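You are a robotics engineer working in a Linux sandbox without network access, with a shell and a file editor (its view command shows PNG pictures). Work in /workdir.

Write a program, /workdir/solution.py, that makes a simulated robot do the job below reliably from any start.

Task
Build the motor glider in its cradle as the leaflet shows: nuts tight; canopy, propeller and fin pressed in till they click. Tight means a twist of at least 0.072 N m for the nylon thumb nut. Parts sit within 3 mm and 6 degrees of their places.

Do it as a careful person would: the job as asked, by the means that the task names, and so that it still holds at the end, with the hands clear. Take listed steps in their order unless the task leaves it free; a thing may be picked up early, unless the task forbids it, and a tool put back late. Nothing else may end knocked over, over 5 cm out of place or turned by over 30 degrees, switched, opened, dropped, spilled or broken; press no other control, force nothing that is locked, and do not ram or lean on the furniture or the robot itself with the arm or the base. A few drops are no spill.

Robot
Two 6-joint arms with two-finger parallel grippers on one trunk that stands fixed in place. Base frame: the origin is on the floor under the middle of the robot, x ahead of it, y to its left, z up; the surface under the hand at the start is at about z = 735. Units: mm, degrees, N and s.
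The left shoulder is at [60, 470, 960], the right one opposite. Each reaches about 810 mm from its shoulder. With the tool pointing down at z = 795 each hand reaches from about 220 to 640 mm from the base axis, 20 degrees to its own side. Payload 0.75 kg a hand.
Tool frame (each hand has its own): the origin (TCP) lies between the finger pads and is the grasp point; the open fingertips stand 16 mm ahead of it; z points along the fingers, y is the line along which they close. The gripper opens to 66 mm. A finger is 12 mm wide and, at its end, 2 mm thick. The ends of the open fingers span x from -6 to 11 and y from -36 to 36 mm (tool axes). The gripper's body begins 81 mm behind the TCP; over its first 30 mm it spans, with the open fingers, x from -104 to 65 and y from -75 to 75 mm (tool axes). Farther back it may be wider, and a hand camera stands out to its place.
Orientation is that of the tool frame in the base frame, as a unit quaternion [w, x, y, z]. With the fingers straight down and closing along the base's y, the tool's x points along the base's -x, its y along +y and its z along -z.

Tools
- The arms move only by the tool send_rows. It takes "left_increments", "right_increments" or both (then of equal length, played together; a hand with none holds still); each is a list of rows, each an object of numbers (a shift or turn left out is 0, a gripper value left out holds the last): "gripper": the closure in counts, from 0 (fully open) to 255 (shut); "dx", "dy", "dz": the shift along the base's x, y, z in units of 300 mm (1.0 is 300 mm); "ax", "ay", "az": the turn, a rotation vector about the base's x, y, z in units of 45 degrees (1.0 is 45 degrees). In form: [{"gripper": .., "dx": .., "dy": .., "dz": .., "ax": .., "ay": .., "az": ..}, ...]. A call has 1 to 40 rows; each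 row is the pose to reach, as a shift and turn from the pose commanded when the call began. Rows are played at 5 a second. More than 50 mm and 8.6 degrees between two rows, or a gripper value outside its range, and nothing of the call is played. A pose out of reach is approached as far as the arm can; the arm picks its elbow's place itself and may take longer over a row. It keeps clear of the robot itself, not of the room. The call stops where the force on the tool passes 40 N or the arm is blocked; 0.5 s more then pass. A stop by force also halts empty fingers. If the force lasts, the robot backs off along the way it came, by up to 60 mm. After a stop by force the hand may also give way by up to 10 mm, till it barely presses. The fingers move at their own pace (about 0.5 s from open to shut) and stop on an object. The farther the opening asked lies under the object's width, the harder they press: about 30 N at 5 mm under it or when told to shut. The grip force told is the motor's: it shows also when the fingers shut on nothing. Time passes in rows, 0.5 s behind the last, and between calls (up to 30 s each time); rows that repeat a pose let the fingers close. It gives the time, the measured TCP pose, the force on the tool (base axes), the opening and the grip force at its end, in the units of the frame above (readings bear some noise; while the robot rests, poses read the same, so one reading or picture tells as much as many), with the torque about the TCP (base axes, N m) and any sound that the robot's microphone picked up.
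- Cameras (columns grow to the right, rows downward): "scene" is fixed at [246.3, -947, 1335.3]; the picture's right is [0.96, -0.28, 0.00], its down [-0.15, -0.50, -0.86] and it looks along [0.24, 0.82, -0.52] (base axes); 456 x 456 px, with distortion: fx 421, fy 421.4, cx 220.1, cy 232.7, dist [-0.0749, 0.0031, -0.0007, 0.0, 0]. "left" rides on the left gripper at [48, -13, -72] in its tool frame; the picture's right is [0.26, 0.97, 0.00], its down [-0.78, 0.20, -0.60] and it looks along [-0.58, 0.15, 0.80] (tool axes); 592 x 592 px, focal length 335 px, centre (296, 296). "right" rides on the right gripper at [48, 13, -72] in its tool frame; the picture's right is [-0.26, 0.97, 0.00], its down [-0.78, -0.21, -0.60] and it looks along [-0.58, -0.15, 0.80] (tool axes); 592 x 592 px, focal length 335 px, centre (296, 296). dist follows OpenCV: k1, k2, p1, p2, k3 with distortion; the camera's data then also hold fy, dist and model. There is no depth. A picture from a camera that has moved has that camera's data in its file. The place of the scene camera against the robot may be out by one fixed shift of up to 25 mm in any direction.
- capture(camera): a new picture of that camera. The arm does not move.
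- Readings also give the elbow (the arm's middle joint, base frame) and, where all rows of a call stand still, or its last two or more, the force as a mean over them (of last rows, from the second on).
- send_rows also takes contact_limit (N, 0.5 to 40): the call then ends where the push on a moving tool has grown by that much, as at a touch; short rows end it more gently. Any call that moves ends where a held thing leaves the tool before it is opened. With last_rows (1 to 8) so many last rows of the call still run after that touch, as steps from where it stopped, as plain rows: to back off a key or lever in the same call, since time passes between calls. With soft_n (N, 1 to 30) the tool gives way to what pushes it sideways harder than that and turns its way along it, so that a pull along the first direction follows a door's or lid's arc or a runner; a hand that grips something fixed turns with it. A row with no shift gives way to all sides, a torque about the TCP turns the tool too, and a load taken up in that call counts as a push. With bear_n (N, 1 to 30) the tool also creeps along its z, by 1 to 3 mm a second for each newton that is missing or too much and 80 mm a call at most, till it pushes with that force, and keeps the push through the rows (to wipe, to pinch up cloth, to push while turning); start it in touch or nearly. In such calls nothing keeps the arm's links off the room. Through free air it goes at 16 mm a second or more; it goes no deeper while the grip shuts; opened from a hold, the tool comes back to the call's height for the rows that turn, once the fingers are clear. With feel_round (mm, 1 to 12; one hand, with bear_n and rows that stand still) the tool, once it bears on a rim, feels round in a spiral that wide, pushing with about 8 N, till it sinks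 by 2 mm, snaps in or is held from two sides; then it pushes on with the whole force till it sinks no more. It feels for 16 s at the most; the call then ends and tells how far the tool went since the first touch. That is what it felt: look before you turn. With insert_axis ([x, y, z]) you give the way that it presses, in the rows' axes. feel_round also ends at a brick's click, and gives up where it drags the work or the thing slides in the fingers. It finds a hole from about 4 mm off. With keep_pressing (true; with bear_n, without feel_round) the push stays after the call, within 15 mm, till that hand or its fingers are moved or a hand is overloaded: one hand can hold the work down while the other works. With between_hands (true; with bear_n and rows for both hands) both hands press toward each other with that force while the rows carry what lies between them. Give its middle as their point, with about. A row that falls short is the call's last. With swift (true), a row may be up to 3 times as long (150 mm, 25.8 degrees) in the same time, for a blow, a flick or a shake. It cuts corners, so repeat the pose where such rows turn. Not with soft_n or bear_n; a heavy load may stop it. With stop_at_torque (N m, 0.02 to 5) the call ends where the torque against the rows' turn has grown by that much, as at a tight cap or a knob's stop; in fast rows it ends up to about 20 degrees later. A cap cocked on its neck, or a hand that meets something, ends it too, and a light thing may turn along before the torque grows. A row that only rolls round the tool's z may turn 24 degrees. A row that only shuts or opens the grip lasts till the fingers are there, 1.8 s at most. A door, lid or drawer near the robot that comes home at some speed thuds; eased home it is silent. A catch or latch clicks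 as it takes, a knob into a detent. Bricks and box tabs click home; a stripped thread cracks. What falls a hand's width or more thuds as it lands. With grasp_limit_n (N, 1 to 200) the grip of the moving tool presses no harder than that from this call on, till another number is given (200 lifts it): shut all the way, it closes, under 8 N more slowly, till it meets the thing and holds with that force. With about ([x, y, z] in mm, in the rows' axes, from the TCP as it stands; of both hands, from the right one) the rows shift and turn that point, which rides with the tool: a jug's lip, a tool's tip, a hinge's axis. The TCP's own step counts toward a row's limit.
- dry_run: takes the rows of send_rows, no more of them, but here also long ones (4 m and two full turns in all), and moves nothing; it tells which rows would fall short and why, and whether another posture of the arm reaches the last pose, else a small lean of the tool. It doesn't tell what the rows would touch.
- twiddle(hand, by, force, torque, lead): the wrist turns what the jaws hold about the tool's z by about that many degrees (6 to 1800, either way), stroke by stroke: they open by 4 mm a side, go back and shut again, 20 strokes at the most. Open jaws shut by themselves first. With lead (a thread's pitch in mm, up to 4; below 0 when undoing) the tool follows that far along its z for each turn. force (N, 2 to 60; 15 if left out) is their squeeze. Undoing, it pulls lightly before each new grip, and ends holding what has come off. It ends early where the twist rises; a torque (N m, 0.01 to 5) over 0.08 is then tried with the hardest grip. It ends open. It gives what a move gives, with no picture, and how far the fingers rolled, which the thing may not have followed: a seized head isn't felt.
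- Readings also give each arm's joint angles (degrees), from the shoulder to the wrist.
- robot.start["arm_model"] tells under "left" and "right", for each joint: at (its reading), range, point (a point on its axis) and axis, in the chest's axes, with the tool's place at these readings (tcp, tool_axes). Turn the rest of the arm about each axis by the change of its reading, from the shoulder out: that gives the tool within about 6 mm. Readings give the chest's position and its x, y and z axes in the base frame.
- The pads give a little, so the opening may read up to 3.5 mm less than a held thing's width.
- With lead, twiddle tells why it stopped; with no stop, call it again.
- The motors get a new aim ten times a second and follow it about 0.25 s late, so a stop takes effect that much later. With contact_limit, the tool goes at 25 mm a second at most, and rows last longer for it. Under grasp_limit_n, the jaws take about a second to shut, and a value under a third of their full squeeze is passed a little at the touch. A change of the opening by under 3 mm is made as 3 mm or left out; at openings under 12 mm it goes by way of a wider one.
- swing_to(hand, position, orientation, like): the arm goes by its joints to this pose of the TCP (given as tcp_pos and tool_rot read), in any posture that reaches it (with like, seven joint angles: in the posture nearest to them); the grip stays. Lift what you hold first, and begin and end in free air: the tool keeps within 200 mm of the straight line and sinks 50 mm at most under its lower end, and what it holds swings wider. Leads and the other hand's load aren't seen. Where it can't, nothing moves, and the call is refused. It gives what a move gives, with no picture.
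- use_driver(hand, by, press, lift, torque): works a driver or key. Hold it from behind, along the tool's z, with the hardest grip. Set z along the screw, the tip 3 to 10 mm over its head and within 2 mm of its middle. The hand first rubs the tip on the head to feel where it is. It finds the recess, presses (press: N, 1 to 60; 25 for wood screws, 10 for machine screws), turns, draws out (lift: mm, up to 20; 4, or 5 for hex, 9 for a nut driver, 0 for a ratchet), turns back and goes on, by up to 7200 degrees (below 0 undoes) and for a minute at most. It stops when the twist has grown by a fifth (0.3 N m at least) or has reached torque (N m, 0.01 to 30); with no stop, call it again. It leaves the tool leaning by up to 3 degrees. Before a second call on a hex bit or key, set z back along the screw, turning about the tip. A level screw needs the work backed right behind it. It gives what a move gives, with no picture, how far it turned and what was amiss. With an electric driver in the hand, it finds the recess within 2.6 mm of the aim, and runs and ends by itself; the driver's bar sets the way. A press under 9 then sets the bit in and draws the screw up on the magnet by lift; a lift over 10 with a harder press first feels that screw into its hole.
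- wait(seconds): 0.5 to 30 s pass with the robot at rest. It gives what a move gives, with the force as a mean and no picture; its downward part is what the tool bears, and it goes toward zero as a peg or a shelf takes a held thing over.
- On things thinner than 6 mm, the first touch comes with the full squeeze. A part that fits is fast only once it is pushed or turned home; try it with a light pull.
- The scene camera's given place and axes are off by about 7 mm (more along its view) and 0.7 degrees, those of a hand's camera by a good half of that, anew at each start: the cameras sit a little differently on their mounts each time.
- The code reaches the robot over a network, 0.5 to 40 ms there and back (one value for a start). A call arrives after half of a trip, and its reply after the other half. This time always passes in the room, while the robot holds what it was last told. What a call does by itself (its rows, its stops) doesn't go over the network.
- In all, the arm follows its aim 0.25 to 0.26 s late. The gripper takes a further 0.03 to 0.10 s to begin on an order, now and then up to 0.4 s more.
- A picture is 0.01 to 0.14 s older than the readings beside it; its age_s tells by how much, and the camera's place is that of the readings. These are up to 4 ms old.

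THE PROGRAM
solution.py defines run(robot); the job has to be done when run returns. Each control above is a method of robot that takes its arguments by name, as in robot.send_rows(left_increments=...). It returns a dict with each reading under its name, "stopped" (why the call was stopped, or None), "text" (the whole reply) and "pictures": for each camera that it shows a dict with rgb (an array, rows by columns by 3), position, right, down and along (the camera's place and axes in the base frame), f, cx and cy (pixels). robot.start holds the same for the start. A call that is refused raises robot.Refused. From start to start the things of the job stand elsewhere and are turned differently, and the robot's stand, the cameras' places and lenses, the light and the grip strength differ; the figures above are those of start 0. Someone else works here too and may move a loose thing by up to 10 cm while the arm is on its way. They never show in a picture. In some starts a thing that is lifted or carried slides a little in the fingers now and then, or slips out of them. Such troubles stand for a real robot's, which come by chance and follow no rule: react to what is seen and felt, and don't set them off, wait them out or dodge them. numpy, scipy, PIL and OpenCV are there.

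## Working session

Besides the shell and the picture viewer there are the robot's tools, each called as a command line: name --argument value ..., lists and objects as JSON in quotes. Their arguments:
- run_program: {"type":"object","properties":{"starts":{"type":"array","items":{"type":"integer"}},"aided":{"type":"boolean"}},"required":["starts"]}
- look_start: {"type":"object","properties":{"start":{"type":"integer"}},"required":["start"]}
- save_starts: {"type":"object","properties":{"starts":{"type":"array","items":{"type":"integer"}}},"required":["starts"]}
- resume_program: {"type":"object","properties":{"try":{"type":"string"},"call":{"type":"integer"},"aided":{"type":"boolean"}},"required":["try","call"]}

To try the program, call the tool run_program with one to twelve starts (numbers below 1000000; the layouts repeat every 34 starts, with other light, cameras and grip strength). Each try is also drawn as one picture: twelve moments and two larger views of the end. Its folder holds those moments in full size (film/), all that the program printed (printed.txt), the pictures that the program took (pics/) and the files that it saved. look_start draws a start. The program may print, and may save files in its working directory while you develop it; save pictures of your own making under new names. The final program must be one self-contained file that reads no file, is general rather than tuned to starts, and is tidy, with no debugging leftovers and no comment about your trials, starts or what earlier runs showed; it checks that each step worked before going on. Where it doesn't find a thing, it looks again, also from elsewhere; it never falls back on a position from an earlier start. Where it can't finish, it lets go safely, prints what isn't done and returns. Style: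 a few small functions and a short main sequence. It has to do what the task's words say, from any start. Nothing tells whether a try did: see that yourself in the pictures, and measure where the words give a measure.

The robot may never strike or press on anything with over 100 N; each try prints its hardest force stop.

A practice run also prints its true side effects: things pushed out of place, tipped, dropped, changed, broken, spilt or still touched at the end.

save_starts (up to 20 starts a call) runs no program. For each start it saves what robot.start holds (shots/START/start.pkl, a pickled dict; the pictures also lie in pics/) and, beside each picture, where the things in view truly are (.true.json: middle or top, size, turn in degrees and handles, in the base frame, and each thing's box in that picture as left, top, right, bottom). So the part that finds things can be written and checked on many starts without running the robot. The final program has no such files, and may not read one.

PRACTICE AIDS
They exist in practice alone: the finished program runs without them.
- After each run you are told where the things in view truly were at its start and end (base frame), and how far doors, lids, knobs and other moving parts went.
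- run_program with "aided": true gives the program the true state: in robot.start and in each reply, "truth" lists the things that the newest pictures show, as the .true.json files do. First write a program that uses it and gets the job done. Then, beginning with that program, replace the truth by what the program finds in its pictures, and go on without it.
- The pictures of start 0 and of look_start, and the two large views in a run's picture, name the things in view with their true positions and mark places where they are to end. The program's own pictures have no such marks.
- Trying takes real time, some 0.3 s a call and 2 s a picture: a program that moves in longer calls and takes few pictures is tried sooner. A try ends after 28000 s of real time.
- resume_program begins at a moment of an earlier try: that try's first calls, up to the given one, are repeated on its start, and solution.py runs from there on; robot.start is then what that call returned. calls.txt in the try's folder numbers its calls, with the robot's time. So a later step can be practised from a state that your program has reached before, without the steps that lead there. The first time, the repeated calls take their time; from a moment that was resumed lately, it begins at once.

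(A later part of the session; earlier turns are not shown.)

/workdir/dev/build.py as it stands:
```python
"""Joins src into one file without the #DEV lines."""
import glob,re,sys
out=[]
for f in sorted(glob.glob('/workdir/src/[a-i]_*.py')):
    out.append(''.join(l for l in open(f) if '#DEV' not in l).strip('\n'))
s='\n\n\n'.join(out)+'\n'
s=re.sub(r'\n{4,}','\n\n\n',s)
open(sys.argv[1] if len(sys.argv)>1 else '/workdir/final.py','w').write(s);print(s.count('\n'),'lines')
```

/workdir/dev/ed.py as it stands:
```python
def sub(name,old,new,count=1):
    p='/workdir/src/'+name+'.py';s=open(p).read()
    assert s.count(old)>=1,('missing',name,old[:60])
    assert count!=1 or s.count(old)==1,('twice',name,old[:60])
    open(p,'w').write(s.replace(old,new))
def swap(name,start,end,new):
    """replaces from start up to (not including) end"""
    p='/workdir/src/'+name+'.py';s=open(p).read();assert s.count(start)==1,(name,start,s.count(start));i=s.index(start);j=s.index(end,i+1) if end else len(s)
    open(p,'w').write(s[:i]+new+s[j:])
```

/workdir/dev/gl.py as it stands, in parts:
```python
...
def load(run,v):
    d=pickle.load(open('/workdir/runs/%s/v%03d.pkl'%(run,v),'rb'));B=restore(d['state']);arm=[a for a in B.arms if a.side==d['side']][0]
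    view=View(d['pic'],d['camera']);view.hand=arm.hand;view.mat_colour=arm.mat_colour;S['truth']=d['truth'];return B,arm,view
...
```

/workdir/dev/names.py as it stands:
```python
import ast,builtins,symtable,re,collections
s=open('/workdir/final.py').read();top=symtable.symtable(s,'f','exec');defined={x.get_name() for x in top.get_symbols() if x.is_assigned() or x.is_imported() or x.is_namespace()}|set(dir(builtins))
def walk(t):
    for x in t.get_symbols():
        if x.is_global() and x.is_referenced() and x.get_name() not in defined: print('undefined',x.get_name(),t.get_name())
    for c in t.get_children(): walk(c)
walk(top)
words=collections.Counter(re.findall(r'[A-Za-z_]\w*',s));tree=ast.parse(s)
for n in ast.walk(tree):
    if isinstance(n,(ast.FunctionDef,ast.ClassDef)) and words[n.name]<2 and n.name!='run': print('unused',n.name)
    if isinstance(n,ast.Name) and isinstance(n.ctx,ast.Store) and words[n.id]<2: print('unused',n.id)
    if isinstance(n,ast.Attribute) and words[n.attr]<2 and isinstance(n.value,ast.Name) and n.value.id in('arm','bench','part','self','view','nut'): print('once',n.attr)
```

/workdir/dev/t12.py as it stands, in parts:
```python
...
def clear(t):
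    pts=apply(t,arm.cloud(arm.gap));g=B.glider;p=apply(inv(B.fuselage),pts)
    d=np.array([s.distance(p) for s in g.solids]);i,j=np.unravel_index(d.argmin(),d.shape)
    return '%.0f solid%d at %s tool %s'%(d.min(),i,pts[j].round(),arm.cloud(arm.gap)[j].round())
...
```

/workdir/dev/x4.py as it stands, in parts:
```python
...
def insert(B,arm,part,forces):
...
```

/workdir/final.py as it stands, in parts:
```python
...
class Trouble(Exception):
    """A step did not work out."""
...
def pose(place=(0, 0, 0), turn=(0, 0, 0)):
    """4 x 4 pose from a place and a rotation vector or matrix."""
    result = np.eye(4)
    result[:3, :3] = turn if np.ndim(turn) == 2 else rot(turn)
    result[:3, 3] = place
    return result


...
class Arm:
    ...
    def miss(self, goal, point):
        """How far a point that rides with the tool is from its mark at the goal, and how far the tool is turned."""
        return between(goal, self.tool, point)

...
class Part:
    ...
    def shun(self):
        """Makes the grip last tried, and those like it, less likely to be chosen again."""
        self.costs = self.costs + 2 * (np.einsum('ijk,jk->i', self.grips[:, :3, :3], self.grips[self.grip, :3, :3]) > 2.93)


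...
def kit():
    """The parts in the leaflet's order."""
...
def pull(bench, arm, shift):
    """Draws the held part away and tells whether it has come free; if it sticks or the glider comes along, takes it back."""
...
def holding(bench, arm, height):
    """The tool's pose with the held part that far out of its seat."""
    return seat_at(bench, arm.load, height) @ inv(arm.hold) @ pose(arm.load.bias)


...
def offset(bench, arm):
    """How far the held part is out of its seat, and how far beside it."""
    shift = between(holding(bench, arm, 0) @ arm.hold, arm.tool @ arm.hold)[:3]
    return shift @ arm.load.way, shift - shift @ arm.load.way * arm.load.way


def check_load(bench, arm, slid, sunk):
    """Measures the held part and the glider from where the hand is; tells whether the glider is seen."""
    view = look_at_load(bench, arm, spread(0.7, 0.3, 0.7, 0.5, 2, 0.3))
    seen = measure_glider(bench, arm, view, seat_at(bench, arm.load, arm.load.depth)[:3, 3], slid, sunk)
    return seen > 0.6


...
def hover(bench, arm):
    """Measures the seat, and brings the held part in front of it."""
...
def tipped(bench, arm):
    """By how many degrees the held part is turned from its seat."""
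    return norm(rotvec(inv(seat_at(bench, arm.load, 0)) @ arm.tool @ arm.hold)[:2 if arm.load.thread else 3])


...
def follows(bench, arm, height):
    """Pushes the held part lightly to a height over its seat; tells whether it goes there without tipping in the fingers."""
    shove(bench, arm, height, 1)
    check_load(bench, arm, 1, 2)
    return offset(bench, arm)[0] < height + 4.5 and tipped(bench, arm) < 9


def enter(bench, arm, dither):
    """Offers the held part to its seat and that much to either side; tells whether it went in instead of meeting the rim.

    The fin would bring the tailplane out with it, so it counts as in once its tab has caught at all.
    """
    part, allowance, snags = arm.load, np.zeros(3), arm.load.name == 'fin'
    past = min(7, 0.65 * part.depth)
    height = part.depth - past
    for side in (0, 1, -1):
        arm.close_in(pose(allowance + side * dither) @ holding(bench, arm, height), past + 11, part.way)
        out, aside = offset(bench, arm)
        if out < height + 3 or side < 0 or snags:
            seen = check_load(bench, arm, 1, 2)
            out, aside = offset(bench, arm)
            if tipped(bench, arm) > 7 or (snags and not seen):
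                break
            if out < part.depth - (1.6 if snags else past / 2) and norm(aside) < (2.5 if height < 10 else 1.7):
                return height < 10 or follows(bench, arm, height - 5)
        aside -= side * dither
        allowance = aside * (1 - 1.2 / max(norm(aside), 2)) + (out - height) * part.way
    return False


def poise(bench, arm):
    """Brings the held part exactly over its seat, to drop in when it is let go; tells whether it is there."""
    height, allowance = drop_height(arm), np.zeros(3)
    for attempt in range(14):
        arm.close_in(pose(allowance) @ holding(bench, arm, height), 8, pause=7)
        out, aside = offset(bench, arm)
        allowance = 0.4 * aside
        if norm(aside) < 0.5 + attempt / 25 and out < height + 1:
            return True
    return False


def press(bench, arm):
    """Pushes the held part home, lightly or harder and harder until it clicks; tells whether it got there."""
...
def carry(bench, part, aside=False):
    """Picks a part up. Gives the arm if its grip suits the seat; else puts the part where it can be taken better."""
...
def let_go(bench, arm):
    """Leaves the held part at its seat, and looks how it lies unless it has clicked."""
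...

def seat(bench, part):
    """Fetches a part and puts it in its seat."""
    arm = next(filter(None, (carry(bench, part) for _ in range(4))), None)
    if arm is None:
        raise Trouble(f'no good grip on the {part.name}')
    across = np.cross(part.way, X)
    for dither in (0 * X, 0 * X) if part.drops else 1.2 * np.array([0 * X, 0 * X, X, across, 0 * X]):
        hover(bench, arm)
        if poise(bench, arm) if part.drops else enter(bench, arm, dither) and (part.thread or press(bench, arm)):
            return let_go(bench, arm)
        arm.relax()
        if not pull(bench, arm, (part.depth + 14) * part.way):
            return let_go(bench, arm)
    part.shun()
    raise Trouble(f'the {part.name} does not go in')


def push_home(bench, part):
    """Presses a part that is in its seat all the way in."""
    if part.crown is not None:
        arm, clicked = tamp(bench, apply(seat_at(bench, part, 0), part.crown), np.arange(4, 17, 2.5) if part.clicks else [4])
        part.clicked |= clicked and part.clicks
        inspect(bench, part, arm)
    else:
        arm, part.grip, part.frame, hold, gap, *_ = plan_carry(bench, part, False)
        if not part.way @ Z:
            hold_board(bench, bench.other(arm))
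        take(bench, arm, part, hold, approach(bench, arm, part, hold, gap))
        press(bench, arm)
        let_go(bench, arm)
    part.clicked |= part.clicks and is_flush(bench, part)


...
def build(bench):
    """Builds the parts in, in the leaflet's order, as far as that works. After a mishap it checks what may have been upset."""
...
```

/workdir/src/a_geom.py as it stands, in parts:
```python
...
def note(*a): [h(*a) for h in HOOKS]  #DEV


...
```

```bash
cd /workdir/runs; for d in 059_start*; do echo "== $d"; awk '/PLAN fin/{f=1} /done7/{f=0} f' $d/log.txt | grep -E ' (PLAN|peck|offset|push|along|TROUBLE|!!) ' | cut -d' ' -f4- | cut -c1-110 | head -14; done
```

```text
== 059_start300
PLAN fin right 22 True 0.00 0.05 [ 15.18 -176.92 53.01]
offset 50.60 [ 2.55 -4.87 0. ] [-1.44 -0.46 0.49]
offset 23.68 [0.59 0.17 0. ] [-0.74 0.48 -0.08]
peck 0.60 [ 1.03 -0.04 0. ] [-0.2 0. 0.1]
offset 9.51 [-0.08 -0.33 0. ] [-0.78 0.67 -0.68]
!!  {'heard': 'snap'}
push 0.30 0.32 [0.01 0.61 0. ] [0.2 1.6 5.5]
== 059_start301
PLAN fin right 22 True 0.00 0.04 [ 14.67 -176.85 52.98]
offset 52.07 [ 6.19 -4.56 0. ] [-0.57 -1.74 -0.41]
offset 23.21 [0.56 0.72 0. ] [-0.08 0.55 0.14]
peck 0.43 [ 0.7 -0.3 0. ] [0.4 0.6 0.7]
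offset 9.36 [-0.02 -0.29 0. ] [-0.4 0.91 0.03]
push 0.30 1.39 [ 0.14 -0.17 0. ] [-0.6 0.8 4.3]
push 2.80 1.04 [ 0.23 -0.31 0. ] [-0.8 1.2 10.4]
push 5.30 1.02 [ 0.3 -0.38 0. ] [-0.1 0.9 10.7]
!!  {'heard': 'snap'}
push 7.80 0.14 [-0.25 -0.21 0. ] [ 0.3 1.7 10. ]
== 059_start302
PLAN fin right 22 True 0.00 0.15 [ 15.63 -176.94 53.05]
offset 50.23 [ 2.35 -5.41 0. ] [-1.24 -0.39 -0.2 ]
offset 22.53 [-0.74 -0.41 0. ] [ 0.32 -0.08 -0.01]
peck 0.28 [-0.13 0.58 0. ] [ 0.6 -0.3 -0.2]
offset 9.32 [-0.03 0.44 0. ] [-0.64 0.3 0. ]
push 0.30 1.57 [ 0.4 -0.11 0. ] [-1.9 -0.8 8.2]
!!  {'heard': 'snap'}
push 2.80 0.81 [ 0.38 -0.16 0. ] [-0.2 1.2 7. ]
== 059_start303
PLAN fin right 22 True 0.00 0.53 [ 13.79 -176.84 53. ]
offset 48.34 [ 2.96 -7.19 0. ] [-1.47 -0.42 -0.49]
offset 22.74 [ 0.7 -0.43 0. ] [-0.23 0.09 -0.34]
peck 1.38 [0.5 0.9 0. ] [ 0. -0.4 1.2]
offset 10.45 [0.18 0.17 0. ] [-0.33 0.38 0.09]
!!  {'heard': 'snap'}
push 0.30 0.88 [ 0.42 -0.77 0. ] [-0.9 0.6 8.5]
== 059_start304
PLAN fin right 22 True 0.00 0.40 [ 13.99 -176.75 52.9 ]
offset 48.11 [ 1.8 -2.45 0. ] [-1.47 -1.16 0.38]
offset 23.20 [0.26 0.9 0. ] [ 1.81 -0.59 0.29]
peck -0.37 [ 0.24 -0.1 0. ] [0.3 0. 0.2]
offset 8.90 [ 0.03 -0.26 0. ] [-0.31 0.64 -0.05]
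push 0.30 1.74 [ 0.73 -0.33 0. ] [-1.3 -0.8 7.2]
!!  {'heard': 'snap'}
push 2.80 0.84 [ 0.61 -0.09 0. ] [-1.1 -0.9 6.7]
== 059_start305
PLAN fin right 22 True 0.00 0.24 [ 14.01 -176.72 52.91]
offset 48.36 [ 4.8 -5.02 0. ] [-1.26 0.02 0.41]
offset 23.41 [ 0.51 -1.55 0. ] [ 0.78 -0.07 -0.05]
peck 0.70 [0.56 1.33 0. ] [0.2 0.4 0.4]
offset 9.25 [0.2 0.29 0. ] [-0.64 0.56 -0.13]
push 0.30 1.14 [ 0.43 -0.46 0. ] [-1.2 0.6 6.3]
push 2.80 0.93 [ 0.39 -0.35 0. ] [-1. -0.1 9.1]
!!  {'heard': 'snap'}
push 5.30 0.04 [ 0.45 -0.38 0. ] [ 0.5 0. 13.3]
== 059_start306
PLAN fin right 23 True 0.00 0.27 [ 14.31 -175.93 53.05]
offset 46.95 [ 4.33 -3.59 0. ] [-0.15 -0.62 -0.26]
offset 23.24 [ 0.02 -0.11 0. ] [-0.25 -0.02 0.02]
peck 1.22 [ 1.44 -0.7 0. ] [-0.3 -0.1 1. ]
offset 10.21 [ 0.6 -0.13 0. ] [ 0.18 -0.28 -0.49]
push 0.30 1.40 [ 0.92 -0. 0. ] [-0.3 0.1 5.2]
push 2.80 1.10 [1.2 0.24 0. ] [ 0. 0. 12.]
!!  {'heard': 'snap'}
push 5.30 1.01 [1.1 0.4 0. ] [3.2 2.4 6.1]
== 059_start307
PLAN fin right 22 True 0.00 0.13 [ 14.58 -176.77 52.93]
offset 53.81 [ 7.51 -3.76 0. ] [-0.47 -0.69 -0.41]
offset 21.49 [ 0.03 -0.31 0. ] [ 0.34 -0.46 0.21]
peck 0.71 [ 0.7 -0.22 0. ] [0.2 1.3 0.9]
offset 9.56 [-0.1 -0.52 0. ] [-0.83 0.73 0.18]
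push 0.30 2.29 [ 0.96 -0.51 0. ] [-1.2 0.2 10.6]
!!  {'heard': 'snap'}
push 2.80 1.41 [ 0.62 -0. 0. ] [1. 2.2 6.4]
== 059_start308
PLAN fin right 22 True 0.00 0.09 [ 14.85 -176.48 52.99]
offset 52.08 [ 5.76 -6.09 0. ] [-2.44 -0.05 0.03]
offset 23.38 [0.53 1.76 0. ] [ 0.66 -0.11 -0.01]
peck 0.08 [-0.72 -0.68 0. ] [-0.2 1. 1.1]
offset 8.71 [-0.65 -0.6 0. ] [-0.74 0.33 0.12]
push 0.30 1.25 [1.18 0.21 0. ] [ 0.2 -0.3 5.2]
!!  {'heard': 'snap'}
push 2.80 -0.22 [0.78 0.38 0. ] [ 0.6 0.2 10.2]
== 059_start309
PLAN fin right 22 True 0.00 0.22 [ 14.92 -176.25 53.03]
offset 52.82 [ 5.93 -2.05 0. ] [-1.4 -1.17 -0. ]
offset 22.93 [ 0.25 -0.44 0. ] [-0.19 0.38 -0.21]
peck 0.55 [0.61 0.36 0. ] [-0.4 0. 1.7]
offset 9.39 [-0.07 0.22 0. ] [-0.29 0.93 0.07]
!!  {'heard': 'snap'}
push 0.30 0.80 [ 0.64 -0.72 0. ] [0.5 1. 9.1]
== 059_start310
PLAN fin right 22 True 0.00 0.21 [ 15.9 -176.38 53.15]
offset 51.11 [2.08 0.02 0. ] [-0.85 -0.51 0.57]
offset 23.61 [-1.16 0.28 0. ] [-0.02 0.18 0.01]
peck -0.39 [1. 0.44 0. ] [-0.9 1. 1. ]
offset 8.66 [-0.25 -0.03 0. ] [-0.5 0.66 -0.55]
!!  {'heard': 'snap'}
push 0.30 0.86 [ 0.11 -0.33 0. ] [-1.2 0.6 5.8]
== 059_start311
PLAN fin right 22 True 0.00 0.21 [ 14.94 -175.67 53.01]
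offset 52.49 [ 4.44 -2.46 0. ] [-2.45 -0.02 0.35]
offset 22.44 [0.37 1.25 0. ] [ 2.14 -0.75 0.15]
peck 0.18 [1.02 0.34 0. ] [0.6 1. 0.5]
offset 9.06 [0.6 0.22 0. ] [-0.61 0.57 0.29]
push 0.30 0.78 [ 0.37 -0.16 0. ] [ 0.6 -0.7 5.6]
push 2.80 0.43 [0.87 0.06 0. ] [ 0.5 -0.2 10.8]
!!  {'heard': 'snap'}
push 5.30 -0.16 [0.26 0.11 0. ] [0.3 1.2 7.2]
```

```bash
cd /workdir/dev; python - <<'E'
from ed import *
swap('h_job','def enter(bench, arm, dither):','def poise(','''def enter(bench, arm, shifts):
    """Offers the held part to its seat, shifted sideways in these ways; tells whether it went in instead of meeting the rim.

    The fin would bring the tailplane out with it, so it counts as in once its tab has caught at all.
    """
    part, allowance, snags = arm.load, np.zeros(3), arm.load.name == 'fin'
    past = min(7, 0.65 * part.depth)
    height = part.depth - past
    for count, shift in enumerate(shifts, 1):
        arm.close_in(pose(allowance + shift) @ holding(bench, arm, height), past + 11, part.way)
        out, aside = offset(bench, arm)
        note('peck', out - height, aside, arm.force)  #DEV
        if out < height + 3 or count == len(shifts):
            seen = check_load(bench, arm, 1, 2)
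            out, aside = offset(bench, arm)
            if tipped(bench, arm) > 7 or (snags and not seen):
                break
            if out < part.depth - (1.6 if snags else past / 2) and norm(aside) < (2.5 if height < 10 else 1.7):
                return height < 10 or follows(bench, arm, height - 5)
        aside -= shift
        allowance = aside * (1 - 1.2 / max(norm(aside), 2)) + (out - height) * part.way
    return False


''')
swap('i_main','def seat(bench, part):','def push_home(','''def offers(part):
    """The attempts to seat a part, each with its sideways shifts. The fin may snag, so it is drawn straight out after every miss."""
    across = np.cross(part.way, X)
    if part.name == 'fin':
        return [[shift] for shift in (0 * X, 0 * X, X, -X, across, -across)]
    return [[0 * X, 1.2 * shift, -1.2 * shift] for shift in (0 * X, 0 * X, X, across, 0 * X)[:2 if part.drops else None]]


def seat(bench, part):
    """Fetches a part and puts it in its seat."""
    arm = next(filter(None, (carry(bench, part) for _ in range(4))), None)
    if arm is None:
        raise Trouble(f'no good grip on the {part.name}')
    for shifts in offers(part):
        hover(bench, arm)
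        note('CP', 'over%d' % bench.parts.index(part))  #DEV
        if poise(bench, arm) if part.drops else enter(bench, arm, shifts) and (part.thread or press(bench, arm)):
            return let_go(bench, arm)
        arm.relax()
        if not pull(bench, arm, (part.depth + 14) * part.way):
            if part.name == 'fin':
                press(bench, arm)
            return let_go(bench, arm)
    part.shun()
    raise Trouble(f'the {part.name} does not go in')


''')
E
cd ..; python dev/build.py; python dev/names.py; diff solution_060.py final.py; cat > dev/t30.py <<'E'
import sys; sys.path.insert(0,'/workdir')
import final as F, numpy as np, types
parts=F.kit()
for p in parts: print(p.name,[[list(np.round(s,1)) for s in o] for o in F.offers(p)] if p.name in('fin','tailplane','propeller') else len(F.offers(p)))
# flow of seat and build with stand-ins for the motions
log=[]
class Arm:
    def close_in(s,*a,**k): log.append('peck')
    def relax(s): pass
arm=Arm()
def stub(name,val):
    def f(*a): log.append(name); return val() if callable(val) else val
    f.__name__=name; setattr(F,name,f)
stub('carry',arm);stub('hover',None);stub('let_go',None);stub('press',True);stub('check_load',True);stub('follows',True)
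F.tipped=lambda *a:0;F.holding=lambda *a:np.eye(4)
for name,outs,free in (('fin',[9,9],True),('fin',[15,15,10,10],True),('fin',[15,15],False),('fin',[15]*99,True),('battery',[10,10,4,4],True),('battery',[10]*99,True)):
    p=arm.load=next(q for q in parts if q.name==name);it=iter(outs);log.clear()
    F.offset=lambda *a:(next(it),np.zeros(3));stub('pull',free)
    try: F.seat(None,p)
    except F.Trouble as t: log.append(str(t))
    print(name,' '.join(log))
def bad(*a): raise F.Trouble('x')
for settle,fails in ((bad,99),(bad,2),(lambda b:None,5)):
    B=types.SimpleNamespace(parts=F.kit(),upset=0);F.recover=F.secure=lambda b:None;F.recheck=F.keep_in_reach=lambda b,p:None;F.settle=settle;F.print=lambda *a:None
    def install(b,p):
        if p.name in('fin','wing') and p.tries<=fails: bad()
        p.done=True
    F.install=install;F.build(B);print([(p.tries,p.done) for p in B.parts[6:]])
E
python dev/t30.py
```

```text
2524 lines
1746c1746,1747
<         bench.travel(arm, looking_at(arm, target, 250, side * azimuth, 62), 66)
---
>         tools = [looking_at(arm, target, 250, side * azimuth, elevation) for elevation in (62, 56, 50, 45)]
>         bench.travel(arm, next((tool for tool in tools if strain(arm.joints_at(tool)) < 3), tools[-1]), 66)
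1867c1868
<     on_glider = room([(bench.glider, bench.fuselage)], apply(start @ arm.hold, arm.load.cloud)) < 4
---
>     on_glider = room([(bench.glider, bench.fuselage)], apply(start @ arm.hold, arm.load.cloud)) < 15
2012,2013c2013,2014
< def enter(bench, arm, dither):
<     """Offers the held part to its seat and that much to either side; tells whether it went in instead of meeting the rim.
---
> def enter(bench, arm, shifts):
>     """Offers the held part to its seat, shifted sideways in these ways; tells whether it went in instead of meeting the rim.
2020,2021c2021,2022
<     for side in (0, 1, -1):
<         arm.close_in(pose(allowance + side * dither) @ holding(bench, arm, height), past + 11, part.way)
---
>     for count, shift in enumerate(shifts, 1):
>         arm.close_in(pose(allowance + shift) @ holding(bench, arm, height), past + 11, part.way)
2023c2024
<         if out < height + 3 or side < 0 or snags:
---
>         if out < height + 3 or count == len(shifts):
2030c2031
<         aside -= side * dither
---
>         aside -= shift
2368a2370,2377
> def offers(part):
>     """The attempts to seat a part, each with its sideways shifts. The fin may snag, so it is drawn straight out after every miss."""
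>     across = np.cross(part.way, X)
>     if part.name == 'fin':
>         return [[shift] for shift in (0 * X, 0 * X, X, -X, across, -across)]
>     return [[0 * X, 1.2 * shift, -1.2 * shift] for shift in (0 * X, 0 * X, X, across, 0 * X)[:2 if part.drops else None]]
> 
> 
2374,2375c2383
<     across = np.cross(part.way, X)
<     for dither in (0 * X, 0 * X) if part.drops else 1.2 * np.array([0 * X, 0 * X, X, across, 0 * X]):
---
>     for shifts in offers(part):
2377c2385
<         if poise(bench, arm) if part.drops else enter(bench, arm, dither) and (part.thread or press(bench, arm)):
---
>         if poise(bench, arm) if part.drops else enter(bench, arm, shifts) and (part.thread or press(bench, arm)):
2380a2389,2390
>             if part.name == 'fin':
>                 press(bench, arm)
2483c2493,2494
<     while (part := next_part(bench)) and part.tries < 12:
---
>     unsettled = 0
>     while (part := next_part(bench)) and part.tries < 12 and unsettled < 3:
2489c2500
<             persist(bench, 1, settle)
---
>             unsettled = 0 if persist(bench, 1, settle) else unsettled + 1
2492,2493c2503,2504
<         if part is next_part(bench):
<             persist(bench, 1, install, part)
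---
>         if part is next_part(bench) and persist(bench, 1, install, part):
>             unsettled = 0
battery 5
receiver 5
servo 5
servo 5
canopy 5
propeller [[[np.float64(0.0), np.float64(0.0), np.float64(0.0)], [np.float64(0.0), np.float64(0.0), np.float64(0.0)], [np.float64(-0.0), np.float64(-0.0), np.float64(-0.0)]], [[np.float64(0.0), np.float64(0.0), np.float64(0.0)], [np.float64(0.0), np.float64(0.0), np.float64(0.0)], [np.float64(-0.0), np.float64(-0.0), np.float64(-0.0)]], [[np.float64(0.0), np.float64(0.0), np.float64(0.0)], [np.float64(1.2), np.float64(0.0), np.float64(0.0)], [np.float64(-1.2), np.float64(-0.0), np.float64(-0.0)]], [[np.float64(0.0), np.float64(0.0), np.float64(0.0)], [np.float64(0.0), np.float64(0.0), np.float64(-1.2)], [np.float64(-0.0), np.float64(-0.0), np.float64(1.2)]], [[np.float64(0.0), np.float64(0.0), np.float64(0.0)], [np.float64(0.0), np.float64(0.0), np.float64(0.0)], [np.float64(-0.0), np.float64(-0.0), np.float64(-0.0)]]]
tailplane [[[np.float64(0.0), np.float64(0.0), np.float64(0.0)], [np.float64(0.0), np.float64(0.0), np.float64(0.0)], [np.float64(-0.0), np.float64(-0.0), np.float64(-0.0)]], [[np.float64(0.0), np.float64(0.0), np.float64(0.0)], [np.float64(0.0), np.float64(0.0), np.float64(0.0)], [np.float64(-0.0), np.float64(-0.0), np.float64(-0.0)]]]
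fin [[[np.float64(0.0), np.float64(0.0), np.float64(0.0)]], [[np.float64(0.0), np.float64(0.0), np.float64(0.0)]], [[np.float64(1.0), np.float64(0.0), np.float64(0.0)]], [[np.float64(-1.0), np.float64(-0.0), np.float64(-0.0)]], [[np.float64(0.0), np.float64(1.0), np.float64(0.0)]], [[np.float64(-0.0), np.float64(-1.0), np.float64(-0.0)]]]
wing 5
nut 5
nut 5
fin carry hover peck check_load press let_go
fin carry hover peck check_load pull hover peck check_load press let_go
fin carry hover peck check_load pull press let_go
fin carry hover peck check_load pull hover peck check_load pull hover peck check_load pull hover peck check_load pull hover peck check_load pull hover peck check_load pull the fin does not go in
battery carry hover peck peck peck check_load press let_go
battery carry hover peck peck peck check_load pull hover peck peck peck check_load pull hover peck peck peck check_load pull hover peck peck peck check_load pull hover peck peck peck check_load pull the battery does not go in
[(1, True), (4, False), (0, False), (0, False), (0, False)]
[(1, True), (3, True), (3, True), (1, True), (1, True)]
[(1, True), (6, True), (6, True), (1, True), (1, True)]
```

```bash
cd /workdir; python dev/build.py /workdir/solution.py; grep -cE "DEV|note\(|pickle|open\(|HOOKS|traceback" solution.py; python -c "import solution"; cmp solution.py final.py
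```

```text
2524 lines
0
```

run_program --starts '[324,325,326]'

```text
start 324: the program ran to its end; ended at 1662 s after 693 calls; force stops 0; side effects: none; picture: runs/061_start324/film.png
truly, at the start (base frame, mm): slim battery middle [403.0, 231.0, 757.0], turned -133.0 degrees; glider receiver middle [646.0, 320.0, 757.0], turned 161.0 degrees; tail servo middle [480.0, -250.0, 760.0], turned 34.0 degrees; tail servo middle [374.0, -555.0, 742.0], turned -16.0 degrees; glider wing middle [390.0, -70.0, 769.0], turned 0.0 degrees; glider tailplane middle [525.0, -354.0, 759.0], turned -90.0 degrees; glider canopy middle [556.0, 218.0, 759.0], turned 42.0 degrees; nylon thumb nut middle [631.0, 391.0, 742.0], turned -176.0 degrees; nylon thumb nut middle [598.0, 113.0, 753.0], turned 122.0 degrees; glider fin middle [605.0, -458.0, 789.0], turned -90.0 degrees; glider propeller middle [507.0, 311.0, 768.0], turned -180.0 degrees; glider fuselage middle [520.0, -74.0, 815.0], turned -90.0 degrees; blue project board middle [505.0, -70.0, 771.0], turned -90.0 degrees; carbon arm middle [249.0, 634.0, 952.0], turned 3.0 degrees
truly, at the end (base frame, mm): tail servo middle [525.0, -138.0, 814.0], turned -89.0 degrees; tail servo middle [525.0, -106.0, 814.0], turned -89.0 degrees; glider wing middle [523.0, -39.0, 837.0], turned -89.0 degrees; glider tailplane middle [526.0, -243.0, 813.0], turned -90.0 degrees; glider canopy middle [523.0, 56.0, 823.0], turned -90.0 degrees; nylon thumb nut middle [524.0, -61.0, 842.0], turned -154.0 degrees; nylon thumb nut middle [523.0, -17.0, 842.0], turned 122.0 degrees; glider fin middle [526.0, -246.0, 842.0], turned -90.0 degrees; glider propeller middle [522.0, 144.0, 803.0], turned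 -179.0 degrees; carbon arm middle [249.0, 634.0, 952.0], turned 3.0 degrees; racing drone middle [458.0, 731.0, 963.0], turned -2.0 degrees
install: the hand does not get there
install: the hand does not get there
install: the receiver is not where it was
keep_in_reach: the nut was missed
The glider is built.

start 325: the program ran to its end; ended at 3918 s after 1218 calls; force stops 0; side effects: none; picture: runs/061_start325/film.png
truly, at the start (base frame, mm): slim battery middle [444.0, 276.0, 757.0], turned -84.0 degrees; glider receiver middle [618.0, 287.0, 757.0], turned -82.0 degrees; tail servo middle [455.0, -369.0, 760.0], turned -135.0 degrees; tail servo middle [450.0, -277.0, 760.0], turned 89.0 degrees; glider wing middle [440.0, -20.0, 769.0], turned 0.0 degrees; glider tailplane middle [575.0, -304.0, 759.0], turned -90.0 degrees; glider canopy middle [739.0, 421.0, 753.0], turned -45.0 degrees; nylon thumb nut middle [623.0, 250.0, 753.0], turned 110.0 degrees; nylon thumb nut middle [740.0, -420.0, 753.0], turned 44.0 degrees; glider fin middle [655.0, -408.0, 789.0], turned -90.0 degrees; glider propeller middle [557.0, 361.0, 768.0], turned -180.0 degrees; glider fuselage middle [570.0, -24.0, 815.0], turned -90.0 degrees; blue project board middle [555.0, -20.0, 771.0], turned -90.0 degrees
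truly, at the end (base frame, mm): slim battery middle [567.0, 125.0, 811.0], turned 92.0 degrees; glider receiver middle [569.0, 85.0, 811.0], turned -88.0 degrees; tail servo middle [576.0, -80.0, 814.0], turned -87.0 degrees; tail servo middle [575.0, -48.0, 814.0], turned -87.0 degrees; glider wing middle [572.0, 19.0, 837.0], turned -86.0 degrees; glider tailplane middle [561.0, -186.0, 807.0], turned -101.0 degrees; glider canopy middle [498.0, 73.0, 759.0], turned -90.0 degrees; nylon thumb nut middle [766.0, -400.0, 753.0], turned 47.0 degrees; glider fin middle [457.0, -155.0, 764.0], turned -114.0 degrees; glider propeller middle [565.0, 201.0, 803.0], turned -178.0 degrees; carbon arm middle [299.0, 684.0, 952.0], turned 3.0 degrees; racing drone middle [508.0, 781.0, 963.0], turned -2.0 degrees; drone prop middle [696.0, 709.0, 953.0], turned -7.0 degrees
install: the hand does not get there
install: the canopy is not where it was
install: the canopy does not sit right
install: not found: canopy
install: the canopy cannot be reached
install: the wing was missed
install: stopped in row 6 (right hand): the held thing left the tool; the commanded pose is now the measured one
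install: stopped in row 4 (right hand): the held thing left the tool; the commanded pose is now the measured one
secure: the canopy is not seen in its seat
install: not found: canopy
secure: the fin is not seen in its seat
install: not found: canopy
install: not found: canopy
install: not found: canopy
install: not found: canopy
install: not found: canopy
Not done: the canopy is not built in; the fin is not built in; the wing is not built in; the nut is not built in; the nut is not built in

start 326: the program ran to its end; ended at 1391 s after 575 calls; force stops 0; side effects: none; picture: runs/061_start326/film.png
truly, at the start (base frame, mm): slim battery middle [444.0, 194.0, 757.0], turned -66.0 degrees; glider receiver middle [674.0, 330.0, 742.0], turned 93.0 degrees; tail servo middle [423.0, -212.0, 760.0], turned -149.0 degrees; glider wing middle [340.0, -70.0, 769.0], turned 0.0 degrees; glider tailplane middle [475.0, -354.0, 759.0], turned -90.0 degrees; glider canopy middle [542.0, 21.0, 759.0], turned 105.0 degrees; nylon thumb nut middle [532.0, 232.0, 753.0], turned -156.0 degrees; nylon thumb nut middle [545.0, -538.0, 742.0], turned 180.0 degrees; glider fin middle [555.0, -458.0, 789.0], turned -90.0 degrees; glider propeller middle [457.0, 311.0, 768.0], turned -180.0 degrees; glider fuselage middle [470.0, -74.0, 815.0], turned -90.0 degrees; blue project board middle [455.0, -70.0, 771.0], turned -90.0 degrees
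truly, at the end (base frame, mm): tail servo middle [472.0, -107.0, 814.0], turned -90.0 degrees; tail servo middle [472.0, -139.0, 814.0], turned -90.0 degrees; glider wing middle [472.0, -40.0, 837.0], turned -90.0 degrees; glider tailplane middle [471.0, -244.0, 813.0], turned -90.0 degrees; glider canopy middle [473.0, 55.0, 823.0], turned -91.0 degrees; nylon thumb nut middle [473.0, -18.0, 842.0], turned 12.0 degrees; nylon thumb nut middle [473.0, -62.0, 842.0], turned -21.0 degrees; glider fin middle [471.0, -247.0, 842.0], turned -90.0 degrees; glider propeller middle [474.0, 143.0, 803.0], turned 180.0 degrees; racing drone middle [408.0, 731.0, 963.0], turned -2.0 degrees
The glider is built.
```

```bash
cd /workdir; cmp solution.py runs/061_start325/solution.py && echo same
```

```text
same
```

View /workdir/runs/061_start325/film.png

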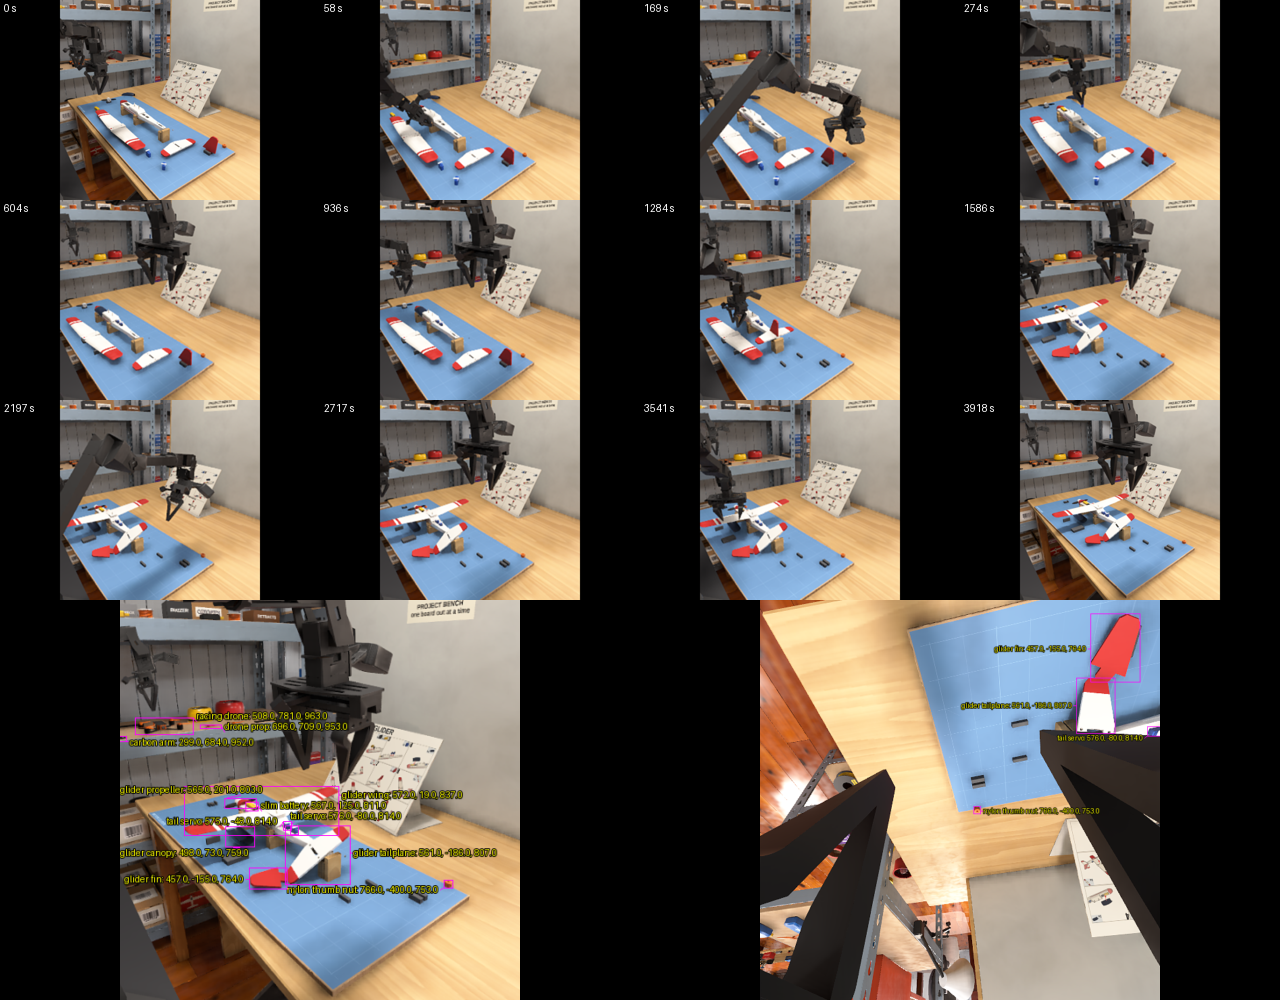

